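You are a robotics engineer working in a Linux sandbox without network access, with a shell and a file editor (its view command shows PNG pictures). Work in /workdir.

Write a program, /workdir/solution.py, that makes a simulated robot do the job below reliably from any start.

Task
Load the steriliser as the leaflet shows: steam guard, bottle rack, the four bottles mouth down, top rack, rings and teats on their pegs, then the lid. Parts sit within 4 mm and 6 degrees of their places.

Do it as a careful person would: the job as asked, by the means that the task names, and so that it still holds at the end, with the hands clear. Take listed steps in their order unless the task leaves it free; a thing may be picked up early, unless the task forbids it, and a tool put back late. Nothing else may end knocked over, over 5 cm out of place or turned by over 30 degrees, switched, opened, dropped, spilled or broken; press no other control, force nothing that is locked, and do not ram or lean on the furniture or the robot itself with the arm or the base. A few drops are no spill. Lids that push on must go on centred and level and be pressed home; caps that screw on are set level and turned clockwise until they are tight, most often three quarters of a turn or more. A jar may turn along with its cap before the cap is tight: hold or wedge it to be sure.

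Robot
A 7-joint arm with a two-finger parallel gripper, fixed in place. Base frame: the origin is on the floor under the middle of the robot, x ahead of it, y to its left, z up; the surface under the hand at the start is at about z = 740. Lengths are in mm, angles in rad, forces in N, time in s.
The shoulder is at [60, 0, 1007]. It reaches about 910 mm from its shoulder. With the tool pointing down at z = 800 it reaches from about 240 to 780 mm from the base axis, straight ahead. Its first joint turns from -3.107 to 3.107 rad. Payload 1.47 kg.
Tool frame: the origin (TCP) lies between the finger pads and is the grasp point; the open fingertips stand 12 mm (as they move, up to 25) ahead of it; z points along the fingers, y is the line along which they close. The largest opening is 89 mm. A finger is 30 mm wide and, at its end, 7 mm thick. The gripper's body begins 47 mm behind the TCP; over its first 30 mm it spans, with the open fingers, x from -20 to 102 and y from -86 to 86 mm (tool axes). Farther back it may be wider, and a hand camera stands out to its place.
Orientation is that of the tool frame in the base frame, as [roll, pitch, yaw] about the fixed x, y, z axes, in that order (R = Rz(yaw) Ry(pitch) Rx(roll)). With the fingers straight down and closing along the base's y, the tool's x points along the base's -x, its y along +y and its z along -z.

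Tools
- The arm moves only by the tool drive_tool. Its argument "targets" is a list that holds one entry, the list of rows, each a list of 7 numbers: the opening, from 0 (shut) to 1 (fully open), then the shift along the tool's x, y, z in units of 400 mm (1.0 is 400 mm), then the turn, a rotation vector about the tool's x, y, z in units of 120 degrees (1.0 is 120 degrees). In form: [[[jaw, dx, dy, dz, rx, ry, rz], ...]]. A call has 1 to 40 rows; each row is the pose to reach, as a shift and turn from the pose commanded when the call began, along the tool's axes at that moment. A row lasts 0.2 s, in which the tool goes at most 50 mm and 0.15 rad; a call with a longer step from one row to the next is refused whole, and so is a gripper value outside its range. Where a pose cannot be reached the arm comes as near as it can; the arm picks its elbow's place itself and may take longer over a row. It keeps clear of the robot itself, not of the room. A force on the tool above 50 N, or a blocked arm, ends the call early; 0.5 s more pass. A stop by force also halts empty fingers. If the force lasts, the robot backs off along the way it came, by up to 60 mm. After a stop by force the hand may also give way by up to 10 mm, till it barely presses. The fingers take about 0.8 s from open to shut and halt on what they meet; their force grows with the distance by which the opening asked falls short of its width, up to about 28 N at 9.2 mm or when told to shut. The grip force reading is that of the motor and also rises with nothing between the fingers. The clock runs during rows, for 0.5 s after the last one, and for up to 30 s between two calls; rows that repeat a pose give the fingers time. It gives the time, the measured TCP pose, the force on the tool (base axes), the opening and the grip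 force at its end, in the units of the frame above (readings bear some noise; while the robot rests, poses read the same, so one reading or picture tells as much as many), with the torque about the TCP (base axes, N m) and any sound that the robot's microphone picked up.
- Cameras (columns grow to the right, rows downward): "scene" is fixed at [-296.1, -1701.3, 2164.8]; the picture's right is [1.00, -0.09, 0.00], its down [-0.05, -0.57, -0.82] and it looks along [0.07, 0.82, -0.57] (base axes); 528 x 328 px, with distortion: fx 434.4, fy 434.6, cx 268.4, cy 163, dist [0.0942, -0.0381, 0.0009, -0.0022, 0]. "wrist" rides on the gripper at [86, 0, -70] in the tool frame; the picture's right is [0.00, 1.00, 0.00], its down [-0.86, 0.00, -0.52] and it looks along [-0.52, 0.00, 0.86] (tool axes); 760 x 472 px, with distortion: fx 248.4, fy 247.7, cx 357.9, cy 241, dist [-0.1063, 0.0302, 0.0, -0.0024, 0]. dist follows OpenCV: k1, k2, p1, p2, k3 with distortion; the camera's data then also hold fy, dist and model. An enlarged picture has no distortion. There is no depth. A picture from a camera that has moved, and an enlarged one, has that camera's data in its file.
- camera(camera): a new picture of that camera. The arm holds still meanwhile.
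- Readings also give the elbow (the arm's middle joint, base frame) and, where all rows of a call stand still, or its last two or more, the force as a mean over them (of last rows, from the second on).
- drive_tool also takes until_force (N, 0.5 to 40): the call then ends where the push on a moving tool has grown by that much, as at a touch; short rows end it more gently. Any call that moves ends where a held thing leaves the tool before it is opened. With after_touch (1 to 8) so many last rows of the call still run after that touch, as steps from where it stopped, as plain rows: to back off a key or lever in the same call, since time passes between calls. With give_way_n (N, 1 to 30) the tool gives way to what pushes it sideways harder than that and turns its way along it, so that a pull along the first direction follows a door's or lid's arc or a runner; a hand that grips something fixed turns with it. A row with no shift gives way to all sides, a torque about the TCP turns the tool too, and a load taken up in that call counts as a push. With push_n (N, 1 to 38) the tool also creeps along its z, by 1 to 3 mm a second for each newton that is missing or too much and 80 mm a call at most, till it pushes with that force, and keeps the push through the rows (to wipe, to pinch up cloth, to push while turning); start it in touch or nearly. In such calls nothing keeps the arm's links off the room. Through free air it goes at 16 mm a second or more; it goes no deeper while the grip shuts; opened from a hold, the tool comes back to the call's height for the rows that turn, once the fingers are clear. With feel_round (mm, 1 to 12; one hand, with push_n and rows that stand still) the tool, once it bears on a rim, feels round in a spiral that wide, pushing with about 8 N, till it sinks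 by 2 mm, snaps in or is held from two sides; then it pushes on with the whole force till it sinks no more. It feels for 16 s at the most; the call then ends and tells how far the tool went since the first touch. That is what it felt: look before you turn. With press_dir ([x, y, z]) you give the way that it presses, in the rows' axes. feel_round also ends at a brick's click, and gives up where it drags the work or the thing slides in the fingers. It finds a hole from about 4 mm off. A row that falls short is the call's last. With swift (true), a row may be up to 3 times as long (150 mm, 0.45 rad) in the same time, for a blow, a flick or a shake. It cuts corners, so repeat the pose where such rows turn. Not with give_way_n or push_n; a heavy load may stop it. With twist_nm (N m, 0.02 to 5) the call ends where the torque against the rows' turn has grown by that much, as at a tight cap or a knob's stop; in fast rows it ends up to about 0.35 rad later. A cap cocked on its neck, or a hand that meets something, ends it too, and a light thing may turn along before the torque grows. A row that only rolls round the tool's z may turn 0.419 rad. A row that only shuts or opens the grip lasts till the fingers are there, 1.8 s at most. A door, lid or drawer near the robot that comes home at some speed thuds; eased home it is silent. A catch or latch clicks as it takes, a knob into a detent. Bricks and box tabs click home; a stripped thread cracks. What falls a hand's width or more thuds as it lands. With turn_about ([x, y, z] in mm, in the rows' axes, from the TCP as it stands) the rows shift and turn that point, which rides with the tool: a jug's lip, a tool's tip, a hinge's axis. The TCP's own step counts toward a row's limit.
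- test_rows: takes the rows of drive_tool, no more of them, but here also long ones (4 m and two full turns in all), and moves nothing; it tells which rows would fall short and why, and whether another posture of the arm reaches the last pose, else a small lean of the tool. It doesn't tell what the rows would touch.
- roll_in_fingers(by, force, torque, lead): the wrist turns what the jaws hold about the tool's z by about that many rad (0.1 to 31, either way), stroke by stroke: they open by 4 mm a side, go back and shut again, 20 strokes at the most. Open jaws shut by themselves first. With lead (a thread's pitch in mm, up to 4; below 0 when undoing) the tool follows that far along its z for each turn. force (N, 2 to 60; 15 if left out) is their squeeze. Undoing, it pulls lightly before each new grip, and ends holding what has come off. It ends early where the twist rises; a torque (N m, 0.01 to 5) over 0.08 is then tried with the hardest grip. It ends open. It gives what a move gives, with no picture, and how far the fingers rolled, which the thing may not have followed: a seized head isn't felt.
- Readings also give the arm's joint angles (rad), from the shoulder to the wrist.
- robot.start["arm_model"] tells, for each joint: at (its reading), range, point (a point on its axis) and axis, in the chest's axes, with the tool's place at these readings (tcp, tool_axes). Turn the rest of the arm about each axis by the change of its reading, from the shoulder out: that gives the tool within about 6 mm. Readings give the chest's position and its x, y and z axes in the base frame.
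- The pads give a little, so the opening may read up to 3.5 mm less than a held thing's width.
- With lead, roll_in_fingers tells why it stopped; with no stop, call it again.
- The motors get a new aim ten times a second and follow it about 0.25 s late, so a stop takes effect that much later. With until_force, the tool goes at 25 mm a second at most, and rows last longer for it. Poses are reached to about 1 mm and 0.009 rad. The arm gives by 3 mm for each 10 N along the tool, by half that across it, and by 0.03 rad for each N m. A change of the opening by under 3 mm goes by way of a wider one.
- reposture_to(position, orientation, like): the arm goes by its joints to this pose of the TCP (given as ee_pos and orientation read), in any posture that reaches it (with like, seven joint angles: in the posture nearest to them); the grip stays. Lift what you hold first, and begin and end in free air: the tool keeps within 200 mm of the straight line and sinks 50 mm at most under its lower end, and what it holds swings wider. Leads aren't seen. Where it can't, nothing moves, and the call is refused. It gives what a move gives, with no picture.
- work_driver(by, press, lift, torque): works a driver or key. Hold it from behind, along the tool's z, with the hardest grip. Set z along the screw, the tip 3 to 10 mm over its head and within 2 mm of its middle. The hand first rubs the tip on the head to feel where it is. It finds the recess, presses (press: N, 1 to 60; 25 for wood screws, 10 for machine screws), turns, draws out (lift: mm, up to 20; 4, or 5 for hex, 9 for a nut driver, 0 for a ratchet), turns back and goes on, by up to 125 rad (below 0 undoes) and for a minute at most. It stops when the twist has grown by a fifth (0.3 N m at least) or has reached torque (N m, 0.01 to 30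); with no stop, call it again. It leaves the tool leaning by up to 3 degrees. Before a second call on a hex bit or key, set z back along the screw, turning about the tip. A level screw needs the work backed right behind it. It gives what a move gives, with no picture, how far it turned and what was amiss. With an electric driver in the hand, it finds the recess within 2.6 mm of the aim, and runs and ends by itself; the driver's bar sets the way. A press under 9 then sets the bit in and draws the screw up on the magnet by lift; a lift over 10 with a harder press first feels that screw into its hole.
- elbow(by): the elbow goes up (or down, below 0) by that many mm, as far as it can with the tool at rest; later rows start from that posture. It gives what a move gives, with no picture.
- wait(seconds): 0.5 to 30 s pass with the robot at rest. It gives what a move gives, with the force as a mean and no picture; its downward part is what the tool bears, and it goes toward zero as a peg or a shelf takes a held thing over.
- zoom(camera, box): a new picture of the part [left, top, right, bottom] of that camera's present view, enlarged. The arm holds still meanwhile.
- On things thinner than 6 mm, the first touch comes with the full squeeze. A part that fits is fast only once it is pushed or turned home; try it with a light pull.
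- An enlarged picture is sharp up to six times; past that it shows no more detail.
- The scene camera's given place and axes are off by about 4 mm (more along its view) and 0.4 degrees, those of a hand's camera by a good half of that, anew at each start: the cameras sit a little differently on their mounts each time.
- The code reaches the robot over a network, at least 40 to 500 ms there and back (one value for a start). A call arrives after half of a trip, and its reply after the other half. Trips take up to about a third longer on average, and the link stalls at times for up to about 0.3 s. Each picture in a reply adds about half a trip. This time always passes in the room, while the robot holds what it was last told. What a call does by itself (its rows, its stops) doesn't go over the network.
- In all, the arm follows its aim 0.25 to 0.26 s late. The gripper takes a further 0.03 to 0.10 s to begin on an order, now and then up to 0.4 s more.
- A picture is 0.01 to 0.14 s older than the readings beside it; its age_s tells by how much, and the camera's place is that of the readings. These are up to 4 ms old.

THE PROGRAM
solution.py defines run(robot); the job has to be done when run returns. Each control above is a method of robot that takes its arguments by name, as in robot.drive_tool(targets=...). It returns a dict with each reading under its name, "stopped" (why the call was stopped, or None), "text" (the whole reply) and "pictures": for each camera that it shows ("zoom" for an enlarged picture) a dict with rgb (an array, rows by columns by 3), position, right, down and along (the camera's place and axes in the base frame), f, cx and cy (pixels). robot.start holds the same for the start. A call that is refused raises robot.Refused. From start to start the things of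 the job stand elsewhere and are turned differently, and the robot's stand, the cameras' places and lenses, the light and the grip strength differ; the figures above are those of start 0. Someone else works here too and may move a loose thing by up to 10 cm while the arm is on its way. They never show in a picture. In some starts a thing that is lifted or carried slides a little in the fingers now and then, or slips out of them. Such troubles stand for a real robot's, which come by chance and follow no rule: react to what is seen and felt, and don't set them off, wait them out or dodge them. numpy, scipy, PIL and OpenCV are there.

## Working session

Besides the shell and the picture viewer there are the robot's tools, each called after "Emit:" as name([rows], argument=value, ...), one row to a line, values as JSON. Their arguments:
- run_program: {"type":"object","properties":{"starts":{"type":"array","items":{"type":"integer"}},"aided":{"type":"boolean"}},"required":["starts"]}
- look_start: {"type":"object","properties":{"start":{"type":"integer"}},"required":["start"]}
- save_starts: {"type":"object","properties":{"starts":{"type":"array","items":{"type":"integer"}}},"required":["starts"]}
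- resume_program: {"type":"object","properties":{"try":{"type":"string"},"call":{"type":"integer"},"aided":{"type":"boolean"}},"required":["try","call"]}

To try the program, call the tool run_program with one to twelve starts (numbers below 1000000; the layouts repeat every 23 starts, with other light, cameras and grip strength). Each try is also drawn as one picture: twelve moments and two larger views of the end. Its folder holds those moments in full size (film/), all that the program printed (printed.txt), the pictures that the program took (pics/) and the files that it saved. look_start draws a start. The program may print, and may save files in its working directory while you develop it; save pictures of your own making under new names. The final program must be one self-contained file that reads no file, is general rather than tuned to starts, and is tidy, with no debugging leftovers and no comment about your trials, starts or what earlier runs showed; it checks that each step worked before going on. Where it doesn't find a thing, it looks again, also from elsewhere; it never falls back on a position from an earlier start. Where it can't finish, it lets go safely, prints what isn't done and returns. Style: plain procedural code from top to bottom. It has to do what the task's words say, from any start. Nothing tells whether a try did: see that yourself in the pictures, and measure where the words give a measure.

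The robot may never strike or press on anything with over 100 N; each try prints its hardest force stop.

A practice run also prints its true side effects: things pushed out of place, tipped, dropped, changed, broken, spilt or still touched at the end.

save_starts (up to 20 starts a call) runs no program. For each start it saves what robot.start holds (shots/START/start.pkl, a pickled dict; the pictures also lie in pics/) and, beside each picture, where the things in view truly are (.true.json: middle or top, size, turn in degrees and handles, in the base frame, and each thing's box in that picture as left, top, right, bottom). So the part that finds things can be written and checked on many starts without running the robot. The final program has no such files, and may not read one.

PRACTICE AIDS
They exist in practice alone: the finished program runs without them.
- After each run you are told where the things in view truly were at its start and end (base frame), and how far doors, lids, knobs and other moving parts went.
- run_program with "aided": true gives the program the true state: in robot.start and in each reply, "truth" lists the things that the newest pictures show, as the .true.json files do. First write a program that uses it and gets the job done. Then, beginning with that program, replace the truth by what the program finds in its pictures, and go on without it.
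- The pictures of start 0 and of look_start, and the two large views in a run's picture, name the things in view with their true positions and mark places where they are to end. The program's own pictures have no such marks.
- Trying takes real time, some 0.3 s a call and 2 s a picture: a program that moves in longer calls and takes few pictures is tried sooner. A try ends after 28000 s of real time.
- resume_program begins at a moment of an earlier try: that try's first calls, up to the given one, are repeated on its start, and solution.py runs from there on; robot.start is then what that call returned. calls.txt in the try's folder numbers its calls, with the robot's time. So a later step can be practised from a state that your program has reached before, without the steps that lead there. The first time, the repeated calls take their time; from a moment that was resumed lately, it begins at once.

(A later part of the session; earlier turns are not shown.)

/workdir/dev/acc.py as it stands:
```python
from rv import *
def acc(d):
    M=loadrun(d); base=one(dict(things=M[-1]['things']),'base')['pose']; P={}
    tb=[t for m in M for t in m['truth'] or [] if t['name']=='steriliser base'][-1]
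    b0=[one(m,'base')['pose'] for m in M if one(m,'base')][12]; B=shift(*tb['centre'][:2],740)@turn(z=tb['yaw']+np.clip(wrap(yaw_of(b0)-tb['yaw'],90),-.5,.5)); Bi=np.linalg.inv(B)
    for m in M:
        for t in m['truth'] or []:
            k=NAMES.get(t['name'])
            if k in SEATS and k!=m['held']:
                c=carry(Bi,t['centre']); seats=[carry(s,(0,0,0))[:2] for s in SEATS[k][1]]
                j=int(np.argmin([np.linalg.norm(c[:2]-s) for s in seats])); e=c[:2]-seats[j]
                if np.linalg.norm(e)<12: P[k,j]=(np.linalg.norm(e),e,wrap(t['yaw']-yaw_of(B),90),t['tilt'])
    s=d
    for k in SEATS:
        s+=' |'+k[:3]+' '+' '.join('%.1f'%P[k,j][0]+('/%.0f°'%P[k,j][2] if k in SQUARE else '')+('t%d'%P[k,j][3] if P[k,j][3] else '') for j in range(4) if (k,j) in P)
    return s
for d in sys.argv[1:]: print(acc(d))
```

```bash
cd /workdir; cat src/f_work.py src/t_dev.py
```

```text
# ---------------------------------------------------------------- handling the parts


def look_at(job, thing, spread, reach):
    """Measure a thing in an enlarged picture; gives its pose and how well it shows there."""
    picture = screened(job, take_picture(job, skin(thing)), thing)
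    return fit(job, [picture], thing['kind'], thing['pose'], spread, reach)[:2]


def still_there(job, thing, reach):
    """Look at a standing thing again and note exactly where it is; False if it is gone."""
    spin = reach / 2 if thing['kind'] in SQUARE else 0
    pose, quality = look_at(job, thing, (reach, reach, 1, 0, 0, spin), reach)
    if quality > 0.45:
        move_thing(job, thing, pose)
    return quality > 0.45


def holding(job):
    """Whether the fingers stand as far apart as the held part is wide."""
    return abs(job['reading']['opening'] - job['way']['width']) < 4


def measure_held(job):
    """See how the part sits in the fingers, where it may have slid; False if it is not there."""
    thing, kind = job['held'], job['held']['kind']
    thing['pose'] = tool_pose(job) @ job['grip']
    picture, best = take_picture(job, skin(thing)), 0.4
    spread = (4, 4, 4, 5, 5, 3) if kind in SQUARE else (4, 1, 4, 1, 6, 0)
    expected = picture['tool'] @ job['grip']
    for slide in (0, 5, 10, 15):
        pose, quality, _ = fit(job, [picture], kind, shift(z=-slide) @ expected, spread, 6,
                               pivot=job['way']['lowest'] + 8)
        if quality > best:
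            job['grip'], best = np.linalg.inv(picture['tool']) @ pose, quality + 0.04
        if best > 0.95:
            break
    return holding(job)


def let_go(job):
    """Open the fingers a little and draw them up clear of the part."""
    thing, way = job['held'], job['way']
    thing['pose'], job['held'] = tool_pose(job) @ job['grip'], None
    set_jaw(job, way['width'] + 9)
    withdraw(job, HEIGHT[thing['kind']] - way['lowest'] + 15)


def reach_round(job, thing, way):
    """Bring the open fingers down round a standing part, looking at it again at each stage."""
    hold = np.linalg.inv(thing['pose']) @ way['pose']
    over = shift(z=HEIGHT[thing['kind']] - way['lowest'] + 8)
    hover = shift(z=40) @ over @ way['pose']
    job['jaw'] = way['opening'] if rise_to_open(job, hover) else WIDEST
    if travel(job, hover) or not still_there(job, thing, 10):
        return False
    job['jaw'] = way['opening']
    if follow(job, [over @ thing['pose'] @ hold], 20) or not still_there(job, thing, 6):
        return False
    settle(job, over @ thing['pose'] @ hold)
    if follow(job, [thing['pose'] @ hold], 4, until_force=4) or not still_there(job, thing, 4):
        return False
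    settle(job, thing['pose'] @ hold)
    return True


def take(job, thing, way):
    """Grip a standing part in this way and lift it; False if that fails."""
    if not reach_round(job, thing, way):
        withdraw(job, HEIGHT[thing['kind']] - way['lowest'] + 15)
        return False
    set_jaw(job, 0)
    rest(job)
    job.update(held=thing, way=way, origin=thing['pose'],
               grip=np.linalg.inv(tool_pose(job)) @ thing['pose'])
    job['grip'][1, 3] = 0
    depth = sunk(relief(job), carry(thing['pose'], load_points(thing['kind'])))
    lifted = shift(z=max(25, depth + 12)) @ tool_pose(job)
    if holding(job) and not follow(job, [lifted], 10) and measure_held(job):
        return True
    stand_at(job, job['origin'])
    return False


def stance_at(job, place):
    """The best tool pose that sets the held part at a place, or None."""
    thing, hold = job['held'], np.linalg.inv(job['grip'])
    return seat_stance(job, maps_round(job, thing, place), thing['kind'], place, hold, job['way']['width'])[1]


def height_over(job, place):
    return (tool_pose(job) @ job['grip'])[2, 3] - place[2, 3]


def lower(job, place, beyond=3.0):
    """Let the held part down by feel until it bears, to `beyond` under this place at most."""
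    goal = place @ np.linalg.inv(job['grip'])
    touch = height_over(job, place) > 16 and follow(job, [shift(z=8) @ goal], 4, until_force=4)
    if not touch:
        follow(job, [shift(z=-beyond) @ goal], 1.5, until_force=4)
    return height_over(job, place)


def feel_in(job):
    """Let the held part feel its way off a rim and down."""
    down = -tool_pose(job)[2, :3]
    job['reading'] = job['robot'].drive_tool(targets=[[[0.0] * 7] * 2], push_n=8, feel_round=3,
                                             press_dir=down.tolist())
    rest(job)


def find_stack(job, kind):
    """Look at the part of the steriliser that guides this kind; False if it is not in its place."""
    guide = one(job, 'top rack' if kind in ('ring', 'teat') else 'base')
    pose, quality = look_at(job, guide, (8, 8, 0.3, 0, 0, 4), 8)
    if quality < 0.4:
        return False
    change = pose @ np.linalg.inv(guide['pose'])
    if guide['kind'] == 'base' or gap(pose, guide['pose']) > 4:
        move_thing(job, one(job, 'base'), change @ one(job, 'base')['pose'])
    guide['pose'] = pose
    return True


def lookout(job, kind, goal):
    """A pose near a seat from which the camera sees past the held part to the steriliser."""
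    above, heading = shift(z=SEATS[kind][2] + 30) @ goal, turn(z=yaw_of(goal))
    asides = [carry(heading, (x, y, 0)) for x, y in ((-40, 170), (-40, -170), (-110, 0)) if kind in SQUARE]
    if SEATS[kind][0] == 'top rack':
        inward = (one(job, 'top rack')['pose'] - goal @ job['grip'])[:3, 3] * [1, 1, 0]
        asides = [inward + carry(heading, (-65, 0, 0))]
    views = [raised(job, shift(*aside) @ above) for aside in asides]
    return min((view for view in views if arm_is_free(job, relief(job), view)),
               key=lambda view: gap(view, tool_pose(job)), default=above)


def put(job, thing, seat):
    """Carry the held part to its seat and set it in; False if it does not get there."""
    kind = thing['kind']
    bearer, entry = one(job, SEATS[kind][0]), SEATS[kind][2]
    for attempt in range(3):
        place = bearer['pose'] @ seat
        goal = stance_at(job, place)
        if goal is None:
            return False
        place = np.linalg.inv(bearer['pose']) @ goal @ job['grip']
        if kind != 'lid' and (travel(job, lookout(job, kind, goal)) or not find_stack(job, kind)):
            return False
        place = bearer['pose'] @ place
        if travel(job, shift(z=entry + 12) @ place @ np.linalg.inv(job['grip'])) or not measure_held(job):
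            return False
        goal = shift(z=entry + 4) @ place @ np.linalg.inv(job['grip'])
        follow(job, [goal], 10)
        settle(job, goal, job['grip'][:3, 3], 0.4)
        height = lower(job, place, 0 if bearer['kind'] == 'top rack' else 3)
        if 2 < height < 26 and holding(job) and kind in ('guard', *SQUARE):
            feel_in(job)
        if not holding(job):
            return False
        if height_over(job, place) < 2:
            return True
        follow(job, [shift(z=entry + 12 - height_over(job, place)) @ tool_pose(job)], 10)
        if not measure_held(job):
            return False
    return False


def stand_at(job, place):
    """Stand the part at a place and let go of it; if it has slipped out, just open the hand."""
    if holding(job):
        goal = stance_at(job, place)
        goal = place @ np.linalg.inv(job['grip']) if goal is None else goal
        if not travel(job, raised(job, goal)):
            lower(job, goal @ job['grip'])
    let_go(job)


def check_seat(job, thing, seat):
    """Whether a part that was let go sits in its seat; None if it does not show near there."""
    kind, place = thing['kind'], one(job, SEATS[thing['kind']][0])['pose'] @ seat
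    middle, spin = (0, 0, HEIGHT[kind] / 2), 2 if kind in SQUARE else 0
    level = thing['pose'] = shift(*thing['pose'][:2, 3], place[2, 3]) @ turn(z=yaw_of(thing['pose']))
    heading, verdict = yaw_of(tool_pose(job)), None
    for lean, distance in ((31, 200), (31, 160)) if kind == 'guard' else ((10, 200), (31, 240)):
        view = raised(job, aimed(carry(level, (0, 0, HEIGHT[kind])), heading, lean, distance))
        if solve_arm(job, view) is not None:
            travel(job, view)
        picture = screened(job, take_picture(job, skin(thing)), thing)
        upright, quality, _ = fit(job, [picture], kind, level, (4, 4, 0, 0, 0, spin), 6)
        tilted, better, _ = fit(job, [picture], kind, level, (4, 4, 4, 4, 4, spin), 8)
        if max(quality, better) > 0.35:
            thing['pose'] = tilted if better > quality + 0.3 else upright
            miss = np.linalg.inv(place) @ thing['pose']
            askew = max(tilt_of(miss), abs(wrap(yaw_of(miss), 90)) if spin else 0)
            verdict = np.linalg.norm(carry(miss, middle) - middle) < 3.5 and askew < 4
        if verdict:
            break
    return verdict


def choose_pick(job, things, place):
    """One of these parts and the way to take it to a place, a sure grip first; else two Nones."""
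    choice = None, None
    for thing in things:
        way = plan_pick(job, thing, place)
        if way and way['cost'] < LAST_RESORT:
            return thing, way
        if way:
            choice = thing, way
    return choice


def load(job, kind, seat):
    """Bring one part of a kind to this seat; False if the counter needs another look."""
    things = loose(job, kind)
    for _ in range(3):
        place = one(job, SEATS[kind][0])['pose'] @ seat
        thing, way = choose_pick(job, things, place)
        keep_posture(job)
        if thing is None or not take(job, thing, way):
            return False
        things = [thing]
        if way['cost'] >= LAST_RESORT:
            stand_at(job, free_place(job, job['origin']))
            continue
        if put(job, thing, seat):
            let_go(job)
        else:
            stand_at(job, job['origin'])
        seated = check_seat(job, thing, seat) if gap(thing['pose'], place) < 20 else None
        if seated:
            thing['seat'] = seat
        if seated is not False:
            return bool(seated)
    return False


def all_known(job):
    return len(job['things']) == len(FURNITURE) + sum(len(seats) for _, seats, _ in SEATS.values())


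def load_all(job):
    """Find everything and load it in order, as far as that goes."""
    straighten_arm(job)
    for _ in range(3):
        take_stock(job)
        if all_known(job) and job['calibrated']:
            break
    if not job['calibrated']:
        return
    for kind, (_, seats, _) in SEATS.items():
        for seat in seats:
            for _ in range(5):
                if load(job, kind, seat):
                    break
                take_stock(job)
            else:
                return


def run(robot):
    start = robot.start
    chest = shift(*start['chest position'])
    chest[:3, :3] = np.array(start['chest axes']).T
    job = {'robot': robot, 'reading': start, 'arm': start['arm_model'], 'chest': chest,
           'shoulder': carry(chest, start['arm_model']['point'][0]), 'jaw': WIDEST,
           'held': None, 'way': None, 'grip': None, 'origin': None, 'things': [], 'rounds': 0,
           'skew': np.eye(4), 'cast': np.ones(3), 'calibrated': False}
    job['mount'] = np.linalg.inv(tool_pose(job)) @ view_of(start['pictures']['wrist'])
    job['mounts'] = [job['mount']]
    try:
        load_all(job)
    except robot.Refused as refusal:
        print('The robot refused a move:', refusal)
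        if job['held']:
            stand_at(job, job['origin'])
        withdraw(job)
    travel(job, station(job, bearing(job, tool_pose(job))[0], 380, 1150, 20))
    for kind, (_, seats, _) in SEATS.items():
        loaded = sum(thing['kind'] == kind and thing['seat'] is not None for thing in job['things'])
        if loaded < len(seats):
            print(f'Not done: {kind} ({loaded} of {len(seats)} loaded)')


# ================================================================ dev logging (not in the final file)
import pickle, time, traceback
np.set_printoptions(precision=1, suppress=True, linewidth=200)
NAMES={'steriliser base':'base','steam guard':'guard','bottle rack':'rack','top rack':'top rack','steriliser lid':'lid','washed bottle':'bottle','washed ring':'ring','washed teat':'teat'}
LOG=[]; META=[]; DEV={}; TRUTH=[]
def log(*a):
    j=DEV.get('job'); LOG.append('%4.0f #%-3d p%-3d '%(j['reading']['time_s'] if j else 0,DEV.get('n',0),len(META)-1)+' '.join(str(x) for x in a))
class Spy:
    def __init__(s,robot): s.r=robot; s.start=robot.start; s.Refused=robot.Refused
    def __getattr__(s,name):
        def call(**k):
            r=getattr(s.r,name)(**k); DEV['n']=DEV.get('n',0)+1; DEV['truth']=r.get('truth')
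            if r.get('stopped') and 'as much as was asked' not in r['stopped']: log('STOP',name,r['stopped'][:230])
            t=r.get('text','')
            for w in ('thud','click','crack','heard','sound','short','left the'):
                if w in t and name!='zoom': log('TEXT',name,t[max(0,t.find(w)-100):t.find(w)+100].replace('\n',' ')); break
            return r
        return call
_make_picture=make_picture
def make_picture(job,shot,tool,opening):
    DEV['job']=job; pic=dict(shot); pic.pop('rgb')
    import inspect; tag=inspect.stack()[2].function
    META.append(dict(tag=tag,pic=pic,tool=tool,opening=opening,truth=DEV.get('truth'),grip=job['grip'] if job['held'] else None,held=job['held']['kind'] if job['held'] else None,n=DEV.get('n'),
                     things=[dict(t) for t in job['things']],skew=job['skew'],cast=job['cast'],mount=job['mount'],joints=job['reading'].get('joint angles')))
    p=_make_picture(job,shot,tool,opening); p['i']=len(META)-1; return p
def truth_near(kind,pose):
    c=carry(pose,(0,0,HEIGHT[kind]/2)); T=[t for t in DEV.get('truth') or [] if NAMES.get(t['name'])==kind]
    if not T: return ''
    t=min(T,key=lambda t:np.linalg.norm(t['centre']-c)); return 'true%s tilt %s'%(np.array(t['centre'])-c,t['tilt'])
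_fit=fit
def fit(job,pictures,kind,pose,spread,reach,*a,**k):
    r=_fit(job,pictures,kind,pose,spread,reach,*a,**k)
    import inspect; st=[f.function for f in inspect.stack()[1:4]]
    if 'find' not in st and not (st[0]=='measure_held' and r[1]<0.6 and np.linalg.norm(pose[:3,3]-(pictures[0]['tool']@job['grip'])[:3,3])>3):
        d=np.linalg.inv(pose)@r[0]; log('  fit',kind,st[1],'q%.2f'%r[1],'d',r[0][:3,3]-pose[:3,3],turn_of(d),truth_near(kind,r[0]) if len(pictures)==1 else '')
    return r
def traced(name):
    f=globals().get(name)
    if f is None: return
    def g(job,*a,**k):
        th=[x for x in a if isinstance(x,dict) and 'kind' in x]; d=(th[0]['kind']+str(th[0]['pose'][:3,3])) if th else ''
        log('>',name,d); r=f(job,*a,**k); log('<',name,r if not isinstance(r,np.ndarray) else r[:3,3],'F',job['reading'].get('wrist_force'),'op',job['reading'].get('opening')); return r
    globals()[name]=g
for _n in ('take_stock','calibrate','take','put','lower','let_go','stand_at','check_seat','set_upright','feel_in','straighten_arm'): traced(_n)
_run=run
def run(robot):
    try: _run(Spy(robot))
    except Exception: log(traceback.format_exc()); print(traceback.format_exc()[-600:])
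    finally:
        open('log.txt','w').write('\n'.join(LOG)+'\n'); pickle.dump(META,open('meta.pkl','wb')); pickle.dump({k:v for k,v in robot.start.items()},open('start.pkl','wb'))
```

Emit:
run_program(starts=[58,88,79,85,75,70], aided=true)

```text
start 58: the program ran to its end; ended at 841 s after 653 calls; force stops 0; side effects: none; picture: runs/019_start58/film.png
truly, at the start (base frame, mm): steriliser base middle [683.0, 77.0, 769.0], turned -85.0 degrees; steam guard middle [635.0, 306.0, 753.0], turned -147.0 degrees; bottle rack middle [468.0, 287.0, 817.0], turned -90.0 degrees; top rack middle [468.0, 463.0, 761.0], turned -90.0 degrees; steriliser lid middle [653.0, 450.0, 848.0], turned -90.0 degrees; washed bottle middle [431.0, 15.0, 796.0], turned -170.0 degrees; washed ring middle [382.0, -216.0, 750.0], turned -18.0 degrees; washed teat middle [544.0, -428.0, 758.0], turned 72.0 degrees; washed bottle middle [514.0, -109.0, 800.0], turned 25.0 degrees; washed ring middle [502.0, 135.0, 750.0], turned -108.0 degrees; washed teat middle [369.0, -72.0, 758.0], turned -154.0 degrees; washed bottle middle [631.0, -440.0, 796.0], turned 160.0 degrees; washed ring middle [708.0, -74.0, 750.0], turned 23.0 degrees; washed teat middle [444.0, -201.0, 762.0], turned 32.0 degrees; washed bottle middle [792.0, -335.0, 796.0], turned 180.0 degrees; washed ring middle [722.0, -194.0, 750.0], turned 132.0 degrees
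truly, at the end (base frame, mm): steriliser base middle [683.0, 77.0, 769.0], turned -85.0 degrees; bottle rack middle [682.0, 78.0, 863.0], turned -85.0 degrees; top rack middle [682.0, 79.0, 929.0], turned -175.0 degrees; steriliser lid middle [684.0, 78.0, 894.0], turned -85.0 degrees; washed ring middle [732.0, 36.0, 926.0], turned -1.0 degrees; washed teat middle [678.0, 134.0, 934.0], turned 115.0 degrees; washed bottle middle [643.0, 33.0, 851.0], turned 90.0 degrees; washed ring middle [631.0, 123.0, 926.0], turned -120.0 degrees; washed teat middle [629.0, 74.0, 934.0], turned -134.0 degrees; washed bottle middle [636.0, 116.0, 851.0], turned -170.0 degrees; washed ring middle [639.0, 27.0, 926.0], turned 22.0 degrees; washed teat middle [737.0, 84.0, 934.0], turned 68.0 degrees; washed bottle middle [727.0, 39.0, 851.0], turned -67.0 degrees; washed ring middle [724.0, 130.0, 926.0], turned 107.0 degrees; washed teat middle [687.0, 25.0, 934.0], turned -85.0 degrees

start 88: the program ran to its end; ended at 837 s after 651 calls; force stops 0; side effects: none; picture: runs/019_start88/film.png
truly, at the start (base frame, mm): steriliser base middle [332.0, 360.0, 769.0], turned 65.0 degrees; steam guard middle [302.0, 631.0, 753.0], turned 33.0 degrees; bottle rack middle [128.0, 463.0, 817.0], turned -45.0 degrees; steriliser lid middle [144.0, 709.0, 848.0], turned -45.0 degrees; washed bottle middle [214.0, 233.0, 796.0], turned 170.0 degrees; washed ring middle [433.0, 498.0, 750.0], turned -106.0 degrees; washed teat middle [444.0, 257.0, 762.0], turned -22.0 degrees; washed bottle middle [410.0, 70.0, 796.0], turned -108.0 degrees; washed ring middle [455.0, 8.0, 750.0], turned 34.0 degrees; washed teat middle [629.0, 311.0, 758.0], turned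 -15.0 degrees; washed bottle middle [560.0, 388.0, 796.0], turned 109.0 degrees; washed ring middle [681.0, -7.0, 750.0], turned -75.0 degrees; washed bottle middle [512.0, 86.0, 800.0], turned 120.0 degrees; washed ring middle [455.0, 150.0, 754.0], turned -8.0 degrees; washed teat middle [484.0, 224.0, 762.0], turned -40.0 degrees; draining tray middle [544.0, 163.0, 772.0], turned -45.0 degrees
truly, at the end (base frame, mm): steriliser base middle [332.0, 360.0, 769.0], turned 65.0 degrees; bottle rack middle [333.0, 360.0, 863.0], turned -25.0 degrees; top rack middle [333.0, 360.0, 929.0], turned -115.0 degrees; steriliser lid middle [332.0, 361.0, 894.0], turned -25.0 degrees; washed bottle middle [353.0, 305.0, 851.0], turned -125.0 degrees; washed ring middle [356.0, 299.0, 926.0], turned 169.0 degrees; washed teat middle [283.0, 383.0, 934.0], turned 48.0 degrees; washed bottle middle [278.0, 341.0, 851.0], turned -67.0 degrees; washed ring middle [396.0, 383.0, 926.0], turned 70.0 degrees; washed teat middle [356.0, 410.0, 934.0], turned 8.0 degrees; washed bottle middle [390.0, 381.0, 851.0], turned 126.0 degrees; washed ring middle [309.0, 423.0, 926.0], turned -39.0 degrees; washed teat middle [383.0, 338.0, 934.0], turned -150.0 degrees; washed ring middle [269.0, 337.0, 926.0], turned 75.0 degrees; washed teat middle [311.0, 312.0, 934.0], turned -20.0 degrees

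start 79: the program ran to its end; ended at 1030 s after 686 calls; force stops 0; side effects: none; picture: runs/019_start79/film.png
truly, at the start (base frame, mm): steriliser base middle [435.0, 380.0, 769.0], turned -51.0 degrees; steam guard middle [594.0, 440.0, 749.0], turned -42.0 degrees; bottle rack middle [204.0, 472.0, 817.0], turned -42.0 degrees; top rack middle [73.0, 590.0, 761.0], turned -42.0 degrees; steriliser lid middle [207.0, 719.0, 848.0], turned -42.0 degrees; washed bottle middle [589.0, 302.0, 800.0], turned -45.0 degrees; washed ring middle [268.0, 289.0, 750.0], turned -160.0 degrees; washed teat middle [465.0, 205.0, 762.0], turned -145.0 degrees; washed bottle middle [720.0, 272.0, 796.0], turned 32.0 degrees; washed ring middle [643.0, 143.0, 754.0], turned -18.0 degrees; washed teat middle [445.0, 128.0, 758.0], turned 142.0 degrees; washed bottle middle [536.0, 240.0, 800.0], turned -85.0 degrees; washed ring middle [527.0, 145.0, 754.0], turned -139.0 degrees; washed bottle middle [644.0, 25.0, 800.0], turned 67.0 degrees; washed ring middle [733.0, 93.0, 754.0], turned 103.0 degrees; draining tray middle [615.0, 163.0, 772.0], turned -45.0 degrees
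truly, at the end (base frame, mm): steriliser base middle [435.0, 380.0, 769.0], turned -51.0 degrees; bottle rack middle [433.0, 381.0, 863.0], turned -51.0 degrees; top rack middle [433.0, 381.0, 929.0], turned -140.0 degrees; steriliser lid middle [435.0, 383.0, 894.0], turned -51.0 degrees; washed bottle middle [494.0, 374.0, 851.0], turned -35.0 degrees; washed ring middle [367.0, 387.0, 926.0], turned 168.0 degrees; washed teat middle [397.0, 423.0, 934.0], turned -79.0 degrees; washed bottle middle [427.0, 322.0, 851.0], turned 96.0 degrees; washed ring middle [438.0, 447.0, 926.0], turned -26.0 degrees; washed teat middle [476.0, 418.0, 934.0], turned 169.0 degrees; washed ring middle [498.0, 375.0, 926.0], turned -88.0 degrees; washed teat middle [469.0, 338.0, 934.0], turned -85.0 degrees; washed ring middle [428.0, 315.0, 926.0], turned 41.0 degrees; washed teat middle [391.0, 347.0, 934.0], turned 143.0 degrees

start 85: the program ran to its end; ended at 916 s after 630 calls; force stops 0; side effects: none; picture: runs/019_start85/film.png
truly, at the start (base frame, mm): steriliser base middle [572.0, 71.0, 769.0], turned 165.0 degrees; steam guard middle [656.0, 253.0, 753.0], turned 57.0 degrees; bottle rack middle [418.0, 287.0, 817.0], turned -90.0 degrees; top rack middle [418.0, 463.0, 761.0], turned -90.0 degrees; steriliser lid middle [603.0, 450.0, 848.0], turned -90.0 degrees; washed bottle middle [717.0, -284.0, 796.0], turned 180.0 degrees; washed ring middle [347.0, 0.0, 750.0], turned 7.0 degrees; washed teat middle [336.0, -114.0, 758.0], turned 75.0 degrees; washed bottle middle [589.0, -217.0, 800.0], turned -115.0 degrees; washed ring middle [599.0, -142.0, 754.0], turned -166.0 degrees; washed teat middle [677.0, -183.0, 758.0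], turned -155.0 degrees; washed bottle middle [412.0, 77.0, 796.0], turned 6.0 degrees; washed ring middle [492.0, -478.0, 750.0], turned 24.0 degrees; washed teat middle [512.0, -244.0, 762.0], turned 92.0 degrees; washed bottle middle [763.0, -395.0, 796.0], turned 87.0 degrees; washed ring middle [406.0, -194.0, 754.0], turned -81.0 degrees
truly, at the end (base frame, mm): steriliser base middle [572.0, 71.0, 769.0], turned 165.0 degrees; bottle rack middle [573.0, 72.0, 863.0], turned -105.0 degrees; top rack middle [574.0, 72.0, 929.0], turned 165.0 degrees; steriliser lid middle [574.0, 72.0, 894.0], turned -105.0 degrees; washed bottle middle [603.0, 21.0, 851.0], turned 171.0 degrees; washed ring middle [631.0, 105.0, 926.0], turned -50.0 degrees; washed teat middle [626.0, 57.0, 934.0], turned 164.0 degrees; washed bottle middle [522.0, 42.0, 851.0], turned -64.0 degrees; washed ring middle [516.0, 39.0, 926.0], turned -97.0 degrees; washed teat middle [519.0, 86.0, 934.0], turned -67.0 degrees; washed ring middle [539.0, 129.0, 926.0], turned 105.0 degrees; washed teat middle [560.0, 19.0, 934.0], turned 107.0 degrees; washed ring middle [606.0, 15.0, 926.0], turned -59.0 degrees; washed teat middle [588.0, 125.0, 934.0], turned -161.0 degrees

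start 75: the program ran to its end; ended at 877 s after 694 calls; force stops 0; side effects: none; picture: runs/019_start75/film.png
truly, at the start (base frame, mm): steriliser base middle [379.0, 450.0, 769.0], turned -131.0 degrees; steam guard middle [303.0, 676.0, 753.0], turned 133.0 degrees; bottle rack middle [128.0, 534.0, 817.0], turned -45.0 degrees; top rack middle [4.0, 658.0, 761.0], turned -45.0 degrees; steriliser lid middle [144.0, 780.0, 848.0], turned -45.0 degrees; washed bottle middle [563.0, 494.0, 796.0], turned 51.0 degrees; washed ring middle [652.0, 367.0, 750.0], turned 85.0 degrees; washed bottle middle [296.0, 306.0, 796.0], turned 122.0 degrees; washed ring middle [658.0, 163.0, 754.0], turned -48.0 degrees; washed teat middle [419.0, 303.0, 762.0], turned -127.0 degrees; washed bottle middle [752.0, 145.0, 796.0], turned 166.0 degrees; washed ring middle [673.0, -6.0, 750.0], turned -65.0 degrees; washed teat middle [458.0, 264.0, 762.0], turned 174.0 degrees; washed bottle middle [800.0, 348.0, 796.0], turned 73.0 degrees; washed ring middle [541.0, 338.0, 754.0], turned -46.0 degrees; washed teat middle [487.0, 84.0, 758.0], turned -1.0 degrees
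truly, at the end (base frame, mm): steriliser base middle [379.0, 450.0, 769.0], turned -131.0 degrees; bottle rack middle [377.0, 450.0, 863.0], turned -41.0 degrees; top rack middle [377.0, 450.0, 929.0], turned -42.0 degrees; steriliser lid middle [380.0, 451.0, 894.0], turned -41.0 degrees; washed bottle middle [438.0, 454.0, 851.0], turned 17.0 degrees; washed ring middle [374.0, 517.0, 926.0], turned 92.0 degrees; washed teat middle [418.0, 413.0, 934.0], turned 107.0 degrees; washed bottle middle [383.0, 390.0, 851.0], turned -177.0 degrees; washed ring middle [443.0, 454.0, 926.0], turned -11.0 degrees; washed teat middle [414.0, 490.0, 934.0], turned -19.0 degrees; washed ring middle [309.0, 446.0, 926.0], turned 19.0 degrees; washed teat middle [341.0, 409.0, 934.0], turned -102.0 degrees; washed bottle middle [317.0, 444.0, 851.0], turned 87.0 degrees; washed ring middle [380.0, 382.0, 926.0], turned -16.0 degrees; washed teat middle [335.0, 486.0, 934.0], turned 46.0 degrees

start 70: the program ran to its end; ended at 902 s after 728 calls; force stops 0; side effects: none; picture: runs/019_start70/film.png
truly, at the start (base frame, mm): steriliser base middle [660.0, 161.0, 769.0], turned 100.0 degrees; steam guard middle [608.0, 364.0, 753.0], turned 86.0 degrees; bottle rack middle [468.0, 387.0, 817.0], turned -90.0 degrees; top rack middle [468.0, 563.0, 761.0], turned -90.0 degrees; steriliser lid middle [653.0, 550.0, 848.0], turned -90.0 degrees; washed bottle middle [410.0, 101.0, 796.0], turned -25.0 degrees; washed ring middle [393.0, 189.0, 750.0], turned -35.0 degrees; washed teat middle [575.0, -121.0, 762.0], turned -22.0 degrees; washed bottle middle [385.0, -5.0, 796.0], turned -16.0 degrees; washed ring middle [482.0, -89.0, 754.0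], turned -130.0 degrees; washed bottle middle [382.0, -274.0, 796.0], turned -63.0 degrees; washed ring middle [751.0, -64.0, 750.0], turned -67.0 degrees; washed bottle middle [601.0, -350.0, 796.0], turned 112.0 degrees; washed ring middle [484.0, -367.0, 750.0], turned -145.0 degrees; washed teat middle [571.0, -41.0, 762.0], turned 3.0 degrees
truly, at the end (base frame, mm): steriliser base middle [660.0, 161.0, 769.0], turned 100.0 degrees; bottle rack middle [661.0, 162.0, 863.0], turned -80.0 degrees; top rack middle [661.0, 162.0, 929.0], turned -169.0 degrees; steriliser lid middle [661.0, 160.0, 894.0], turned -80.0 degrees; washed bottle middle [613.0, 197.0, 851.0], turned -40.0 degrees; washed ring middle [716.0, 124.0, 926.0], turned -26.0 degrees; washed teat middle [716.0, 172.0, 934.0], turned 5.0 degrees; washed ring middle [697.0, 217.0, 926.0], turned -144.0 degrees; washed teat middle [608.0, 153.0, 934.0], turned 10.0 degrees; washed bottle middle [708.0, 128.0, 851.0], turned -53.0 degrees; washed ring middle [607.0, 199.0, 926.0], turned -85.0 degrees; washed teat middle [651.0, 215.0, 934.0], turned 124.0 degrees; washed bottle middle [625.0, 113.0, 851.0], turned -166.0 degrees; washed ring middle [623.0, 107.0, 926.0], turned -140.0 degrees; washed teat middle [672.0, 108.0, 934.0], turned 22.0 degrees
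```

```bash
cd /workdir; export OMP_NUM_THREADS=1; for r in runs/019_*; do echo == $r; cat $r/printed.txt | tail -3; grep "False\|check_seat None\|STOP\|Traceback\|stand_at\|thud" $r/log.txt | cut -c1-220; done; python dev/acc.py runs/019_*
```

```text
== runs/019_start58
 103 #50  p14  < take False F [0.2, -0.1, -0.7] op 88.7
== runs/019_start70
  99 #50  p14  < take False F [-0.3, 0.5, -0.1] op 44.2
 148 #79  p23  < take False F [-0.3, -0.4, 0.4] op 88.4
== runs/019_start75
 601 #458 p90  > stand_at 
 609 #463 p90  < stand_at None F [-0.4, -0.2, 0.7] op 51.3
== runs/019_start79
 659 #444 p87  > stand_at 
 669 #449 p87  < stand_at None F [0.0, 0.3, 0.2] op 50.4
== runs/019_start85
 446 #288 p61  STOP drive_tool stopped in row 2: it sank and bears again, or is held from two sides; the commanded pose is now the measured one
 624 #417 p87  > stand_at 
 635 #422 p87  < stand_at None F [0.3, 0.2, -0.6] op 51.4
== runs/019_start88Traceback (most recent call last):
  File "/workdir/dev/acc.py", line 17, in <module>
    for d in sys.argv[1:]: print(acc(d))
                                 ~~~^^^
  File "/workdir/dev/acc.py", line 3, in acc
    M=loadrun(d); base=one(dict(things=M[-1]['things']),'base')['pose']; P={}
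  File "/workdir/dev/rv.py", line 3, in loadrun
    d=glob.glob('runs/'+d+'*')[0] if not os.path.isdir('runs/'+d) else 'runs/'+d
      ~~~~~~~~~~~~~~~~~~~~~~~~^^^
IndexError: list index out of range
```

View /workdir/runs/019_start79/film.png

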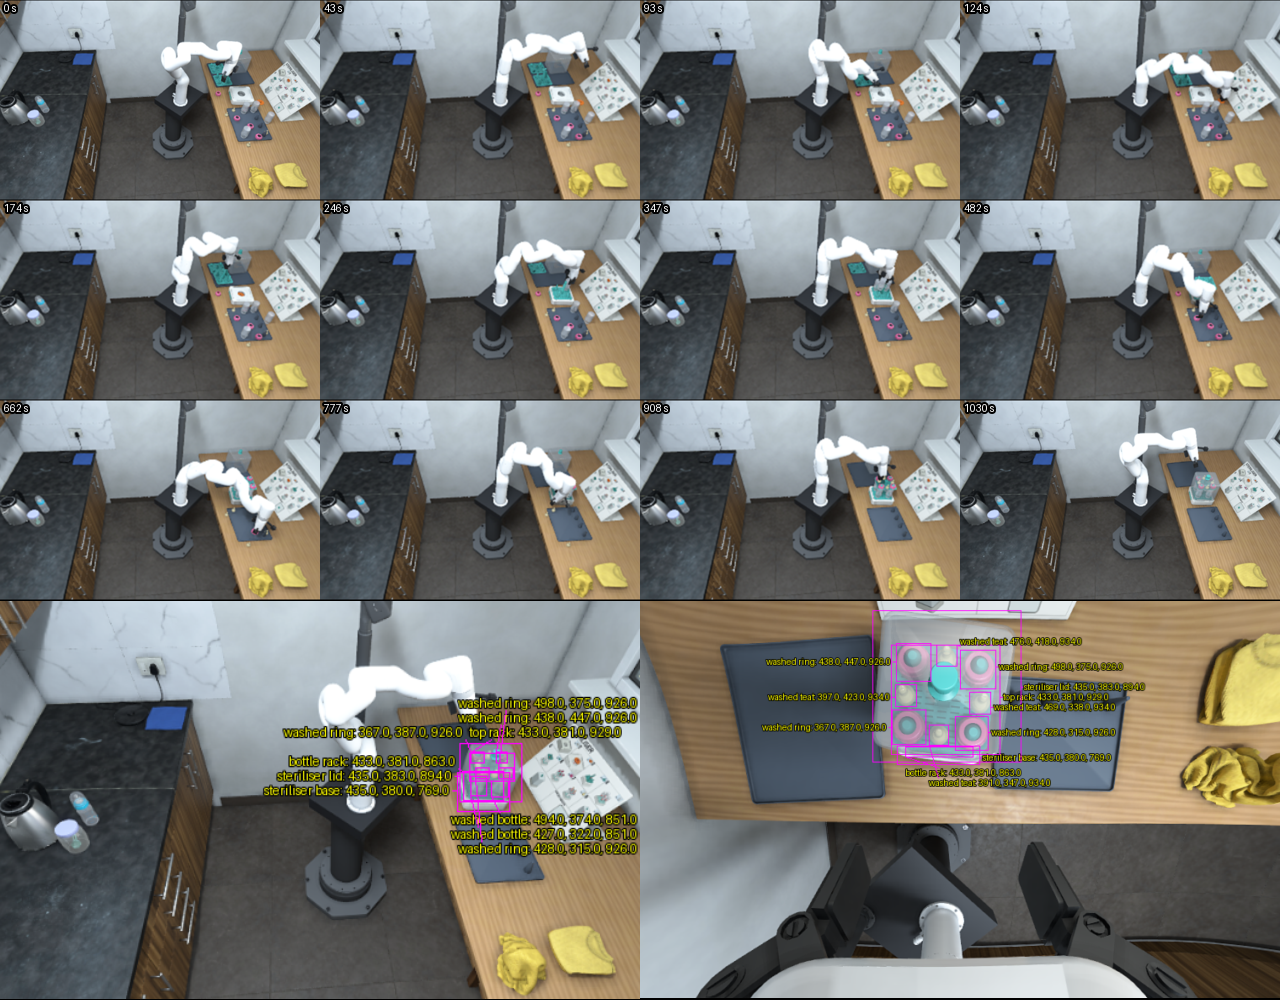

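```bash
cd /workdir; export OMP_NUM_THREADS=1; cat dev/acc.py; python dev/acc.py $(ls runs | grep 019_); tail -32 runs/019_start79/log.txt | cut -c1-200
```

```text
from rv import *
def acc(d):
    M=loadrun(d); base=one(dict(things=M[-1]['things']),'base')['pose']; P={}
    tb=[t for m in M for t in m['truth'] or [] if t['name']=='steriliser base'][-1]
    b0=[one(m,'base')['pose'] for m in M if one(m,'base')][12]; B=shift(*tb['centre'][:2],740)@turn(z=tb['yaw']+np.clip(wrap(yaw_of(b0)-tb['yaw'],90),-.5,.5)); Bi=np.linalg.inv(B)
    for m in M:
        for t in m['truth'] or []:
            k=NAMES.get(t['name'])
            if k in SEATS and k!=m['held']:
                c=carry(Bi,t['centre']); seats=[carry(s,(0,0,0))[:2] for s in SEATS[k][1]]
                j=int(np.argmin([np.linalg.norm(c[:2]-s) for s in seats])); e=c[:2]-seats[j]
                if np.linalg.norm(e)<12: P[k,j]=(np.linalg.norm(e),e,wrap(t['yaw']-yaw_of(B),90),t['tilt'])
    s=d
    for k in SEATS:
        s+=' |'+k[:3]+' '+' '.join('%.1f'%P[k,j][0]+('/%.0f°'%P[k,j][2] if k in SQUARE else '')+('t%d'%P[k,j][3] if P[k,j][3] else '') for j in range(4) if (k,j) in P)
    return s
for d in sys.argv[1:]: print(acc(d))
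019_start58 |gua 1.0 |rac 1.4/0° |bot 1.5 1.3 1.7 2.3 |top 2.2/0° |rin 2.6 3.4 2.8 1.5 |tea 2.2 2.4 1.9 |lid 1.4/0°
019_start70 |gua 1.0 |rac 1.4/0° |bot 2.4 1.0 1.3 1.9 |top 1.4/1° |rin 1.4 2.1 1.3 2.1 |tea 0.5 2.8 2.6 2.4 |lid 1.4/0°
019_start75 |gua 1.0 |rac 2.0/-0° |bot 1.0 0.6 1.9 3.1 |top 2.0/-1° |rin 4.5 0.7 2.5 3.9 |tea 2.3 1.9 3.0 2.2 |lid 1.4/-0°
019_start79 |gua 1.4 |rac 2.2/-0° |bot 0.1 0.1 1.9 2.3 |top 2.2/1° |rin 3.6 1.9 3.8 1.2 |tea 1.0 3.3 3.6 |lid 3.0/-0°
019_start85 |gua 0.0 |rac 1.4/-0° |bot 1.6 1.7 2.7 1.9 |top 2.2/-0° |rin 2.1 1.7 1.5 0.8 |tea 1.0 0.8 2.3 |lid 2.2/-0°
019_start88 |gua 0.0 |rac 1.0/0° |bot 2.2 2.2 1.2 2.3 |top 1.0/0° |rin 0.7 2.1 0.7 1.5 |tea 0.6 3.0 0.9 1.9 |lid 1.0/0°
 939 #644 p125   fit lid still_there q0.77 d [ 0.  -0.2 -0. ] [ 0.  0. -0.] true[ 0.6  0.2 -0.2] tilt 0
 950 #653 p126   fit lid take q0.76 d [-0.1  0.5 -0.2] [ 0.2 -0.1  0. ] true[-0.2 -0.1  0.2] tilt 0
 950 #653 p126   fit lid take q0.72 d [-0.7  1.8  0.4] [-0.3 -0.   0. ] true[ 1.  -2.4  4.6] tilt 0
 950 #653 p126   fit lid take q0.66 d [-0.9  2.2  2.8] [0.5 0.2 0.1] true[-0.2 -1.9  7.2] tilt 0
 950 #653 p126   fit lid take q0.67 d [-0.9  2.6  5.7] [1.2 0.2 0.1] true[-1.1 -1.5  9.3] tilt 0
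 950 #653 p126 < take True F [-0.7, -0.4, -3.3] op 30.9
 950 #653 p126 > put lid[207.4 719.7 769.6]
 957 #656 p127   fit lid put q0.72 d [0.4 0.6 0.2] [ 0.1 -0.3 -0. ] true[0.2 0.1 0.2] tilt 0
 957 #656 p127   fit lid put q0.69 d [-0.3  2.   0.6] [-0.5 -0.1 -0.1] true[ 1.2 -2.4  4.7] tilt 0
 957 #656 p127   fit lid put q0.71 d [-0.2  2.4  0.7] [ 1.  -0.7  0.3] true[ 0.3 -0.   9.7] tilt 0
 957 #656 p127   fit lid put q0.71 d [-0.2  2.4  5.6] [ 1.  -0.7  0.3] true[ 0.3 -0.   9.7] tilt 0
 964 #662 p127 > lower 
 975 #664 p127 < lower 3.9397063798448926 F [0.2, 0.4, -2.6] op 30.9
 975 #664 p127 > feel_in 
 994 #666 p127 < feel_in None F [-2.3, 0.5, 3.6] op 30.9
1000 #669 p128   fit lid put q0.74 d [-2.1  2.4 -2.8] [ 0.9 -0.3 -1.3] true[ 0.1 -0.4 -0.5] tilt 0
1000 #669 p128   fit lid put q0.75 d [-2.   2.4  2.1] [ 0.9 -0.3 -1.3] true[ 0.1 -0.4 -0.4] tilt 0
1000 #669 p128   fit lid put q0.64 d [-2.7  4.   0.5] [ 0.9  0.  -1.3] true[ 0.3 -2.3  6.2] tilt 0
1000 #669 p128   fit lid put q0.69 d [-2.8  4.2  2.5] [ 1.8 -0.7 -1. ] true[ 0.3 -0.5  9.2] tilt 0
1004 #672 p129   fit lid put q0.73 d [ 0.   0.  -0.2] [-0.  -0.1  0.1] true[ 0.8 -0.4  0.2] tilt 0
1004 #672 p129   fit lid put q0.73 d [0.  0.  4.7] [-0.  -0.1  0.2] true[ 0.8 -0.4  0.2] tilt 0
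1004 #672 p129   fit lid put q0.70 d [-0.7  1.8  0.3] [ 0.9 -0.4  0.3] true[ 0.9 -0.4  9.7] tilt 0
1004 #672 p129   fit lid put q0.62 d [-0.8  2.3  3.5] [ 0.7 -0.4  0.2] true[ 1.3 -1.3 11.5] tilt 0
1011 #678 p129 > lower 
1022 #680 p129 < lower 0.020784132237963604 F [-0.3, 0.3, -2.7] op 30.9
1022 #680 p129 < put True F [-0.3, 0.3, -2.7] op 30.9
1022 #680 p129 > let_go 
1025 #682 p129 < let_go None F [-0.1, -0.4, 0.2] op 40.8
1025 #682 p129 > check_seat lid[432.9 381.9 790. ]
1028 #685 p130   fit lid g q0.85 d [1.3 0.7 0. ] [0.  0.  0.1] true[ 0.8  0.4 -0.3] tilt 0
1028 #685 p130   fit lid g q0.86 d [1.4 0.9 0.2] [ 0.  -0.1  0.1] true[ 0.8  0.3 -0.5] tilt 0
1028 #685 p130 < check_seat True F [-0.3, 0.1, 0.0] op 88.1
```

```bash
cd /workdir; export OMP_NUM_THREADS=1; cat dev/rv.py; cat dev/yaw.py; ls runs | tr '\n' ' '
```

```text
from vis import *
def loadrun(d):
    d=glob.glob('runs/'+d+'*')[0] if not os.path.isdir('runs/'+d) else 'runs/'+d
    M=pickle.load(open(d+'/meta.pkl','rb')); F=sorted(glob.glob(d+'/pics/*_zoom.png'),key=lambda f:int(os.path.basename(f).split('_')[0]))
    assert len(F)>=len(M),(len(F),len(M))
    s=pickle.load(open(d+'/start.pkl','rb'))
    for m,f in zip(M,F[len(F)-len(M):]): m['file']=f; m['start']=s
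    return M
def jobat(M,i):
    m=M[i]; s=m['start']; chest=shift(*s['chest position']); chest[:3,:3]=np.array(s['chest axes']).T
    th=[dict(t) for t in m['things']]
    job=dict(robot=types.SimpleNamespace(start=s),reading=dict(ee_pos=m['tool'][:3,3],orientation=Rotation.from_matrix(m['tool'][:3,:3]).as_euler('xyz'),opening=m['opening']),arm=s['arm_model'],chest=chest,shoulder=carry(chest,s['arm_model']['point'][0]),jaw=m['opening'],held=None,grip=m['grip'],things=th,skew=m['skew'],cast=m['cast'],mount=m['mount'],mounts=[m['mount']]*(i+1))
    if m['held']: job['held']=min([t for t in th if t['kind']==m['held'] and t['seat'] is None],key=lambda t:min(gap(t['pose'],x['tool']) for x in M[max(0,i-4):i+1] if x['held']))
    return job
def picat(job,M,i): m=M[i]; return make_picture(job,dict(m['pic'],rgb=rgb(m)),m['tool'],m['opening'])
def label(im,t): cv2.putText(im,str(t),(8,28),0,0.9,(0,255,255),2); return im
if __name__=='__main__':
    ims=[]
    for a in sys.argv[1:]:
        p=a.split(':'); M=loadrun(p[0])
        for i in p[1].split(','):
            i=int(i); job=jobat(M,i); pic=picat(job,M,i)
            if len(p)>2:
                T=[t for t in job['things'] if t['kind']==p[2]]
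                if job['held'] and job['held']['kind']==p[2]: ims.append(label(draw(job,pic,p[2],pic['tool']@job['grip'],gain=1.3),i)); continue
                t=min(T,key=lambda t:np.linalg.norm(project(job,pic,t['pose'][:3,3])-[380,236])); ims.append(label(draw(job,screened(job,pic,t),p[2],t['pose'],gain=1.3),i))
            else: ims.append(label(np.clip(pic['rgb'][:,:,::-1]*1.3,0,255).astype(np.uint8).copy(),i))
    sheet(ims,min(3,len(ims)),600)
from rv import *
for d in sys.argv[1:]:
    M=loadrun(d); last=None; s=d
    for i,m in enumerate(M):
        T=[t for t in m['truth'] or [] if t['name']=='top rack' and t['centre'][2]>900 and m['held']!='top rack']
        if T:
            k=(T[0]['yaw'],T[0]['tilt'],T[0]['centre'][:2])
            if k!=last: s+=' | p%d %s/%s %s'%(i,m['tag'][:4],m['held'],k)
            last=k
    print(s)
003_start0 004_start0 005_start0 006_start0 007_start0 007_start1 007_start10 007_start11 007_start2 007_start3 007_start4 007_start5 007_start6 007_start7 007_start8 007_start9 008_start0 008_start1 008_start2 008_start4 009_start13 010_start3 010_start5 010_start6 010_start7 011_start10 011_start11 011_start12 011_start13 011_start8 011_start9 012_start11 013_start10 013_start14 013_start15 013_start16 013_start17 013_start18 014_start19 014_start20 014_start21 014_start22 014_start33 014_start39 015_start26 015_start27 015_start28 015_start29 015_start30 015_start31 015_start32 015_start34 015_start44 015_start46 015_start47 015_start48 016_start35 016_start36 016_start52 016_start53 016_start56 016_start60 016_start61 016_start62 016_start63 016_start64 016_start65 016_start66 017_start65 018_start65 019_start58 019_start70 019_start75 019_start79 019_start85 019_start88 
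```

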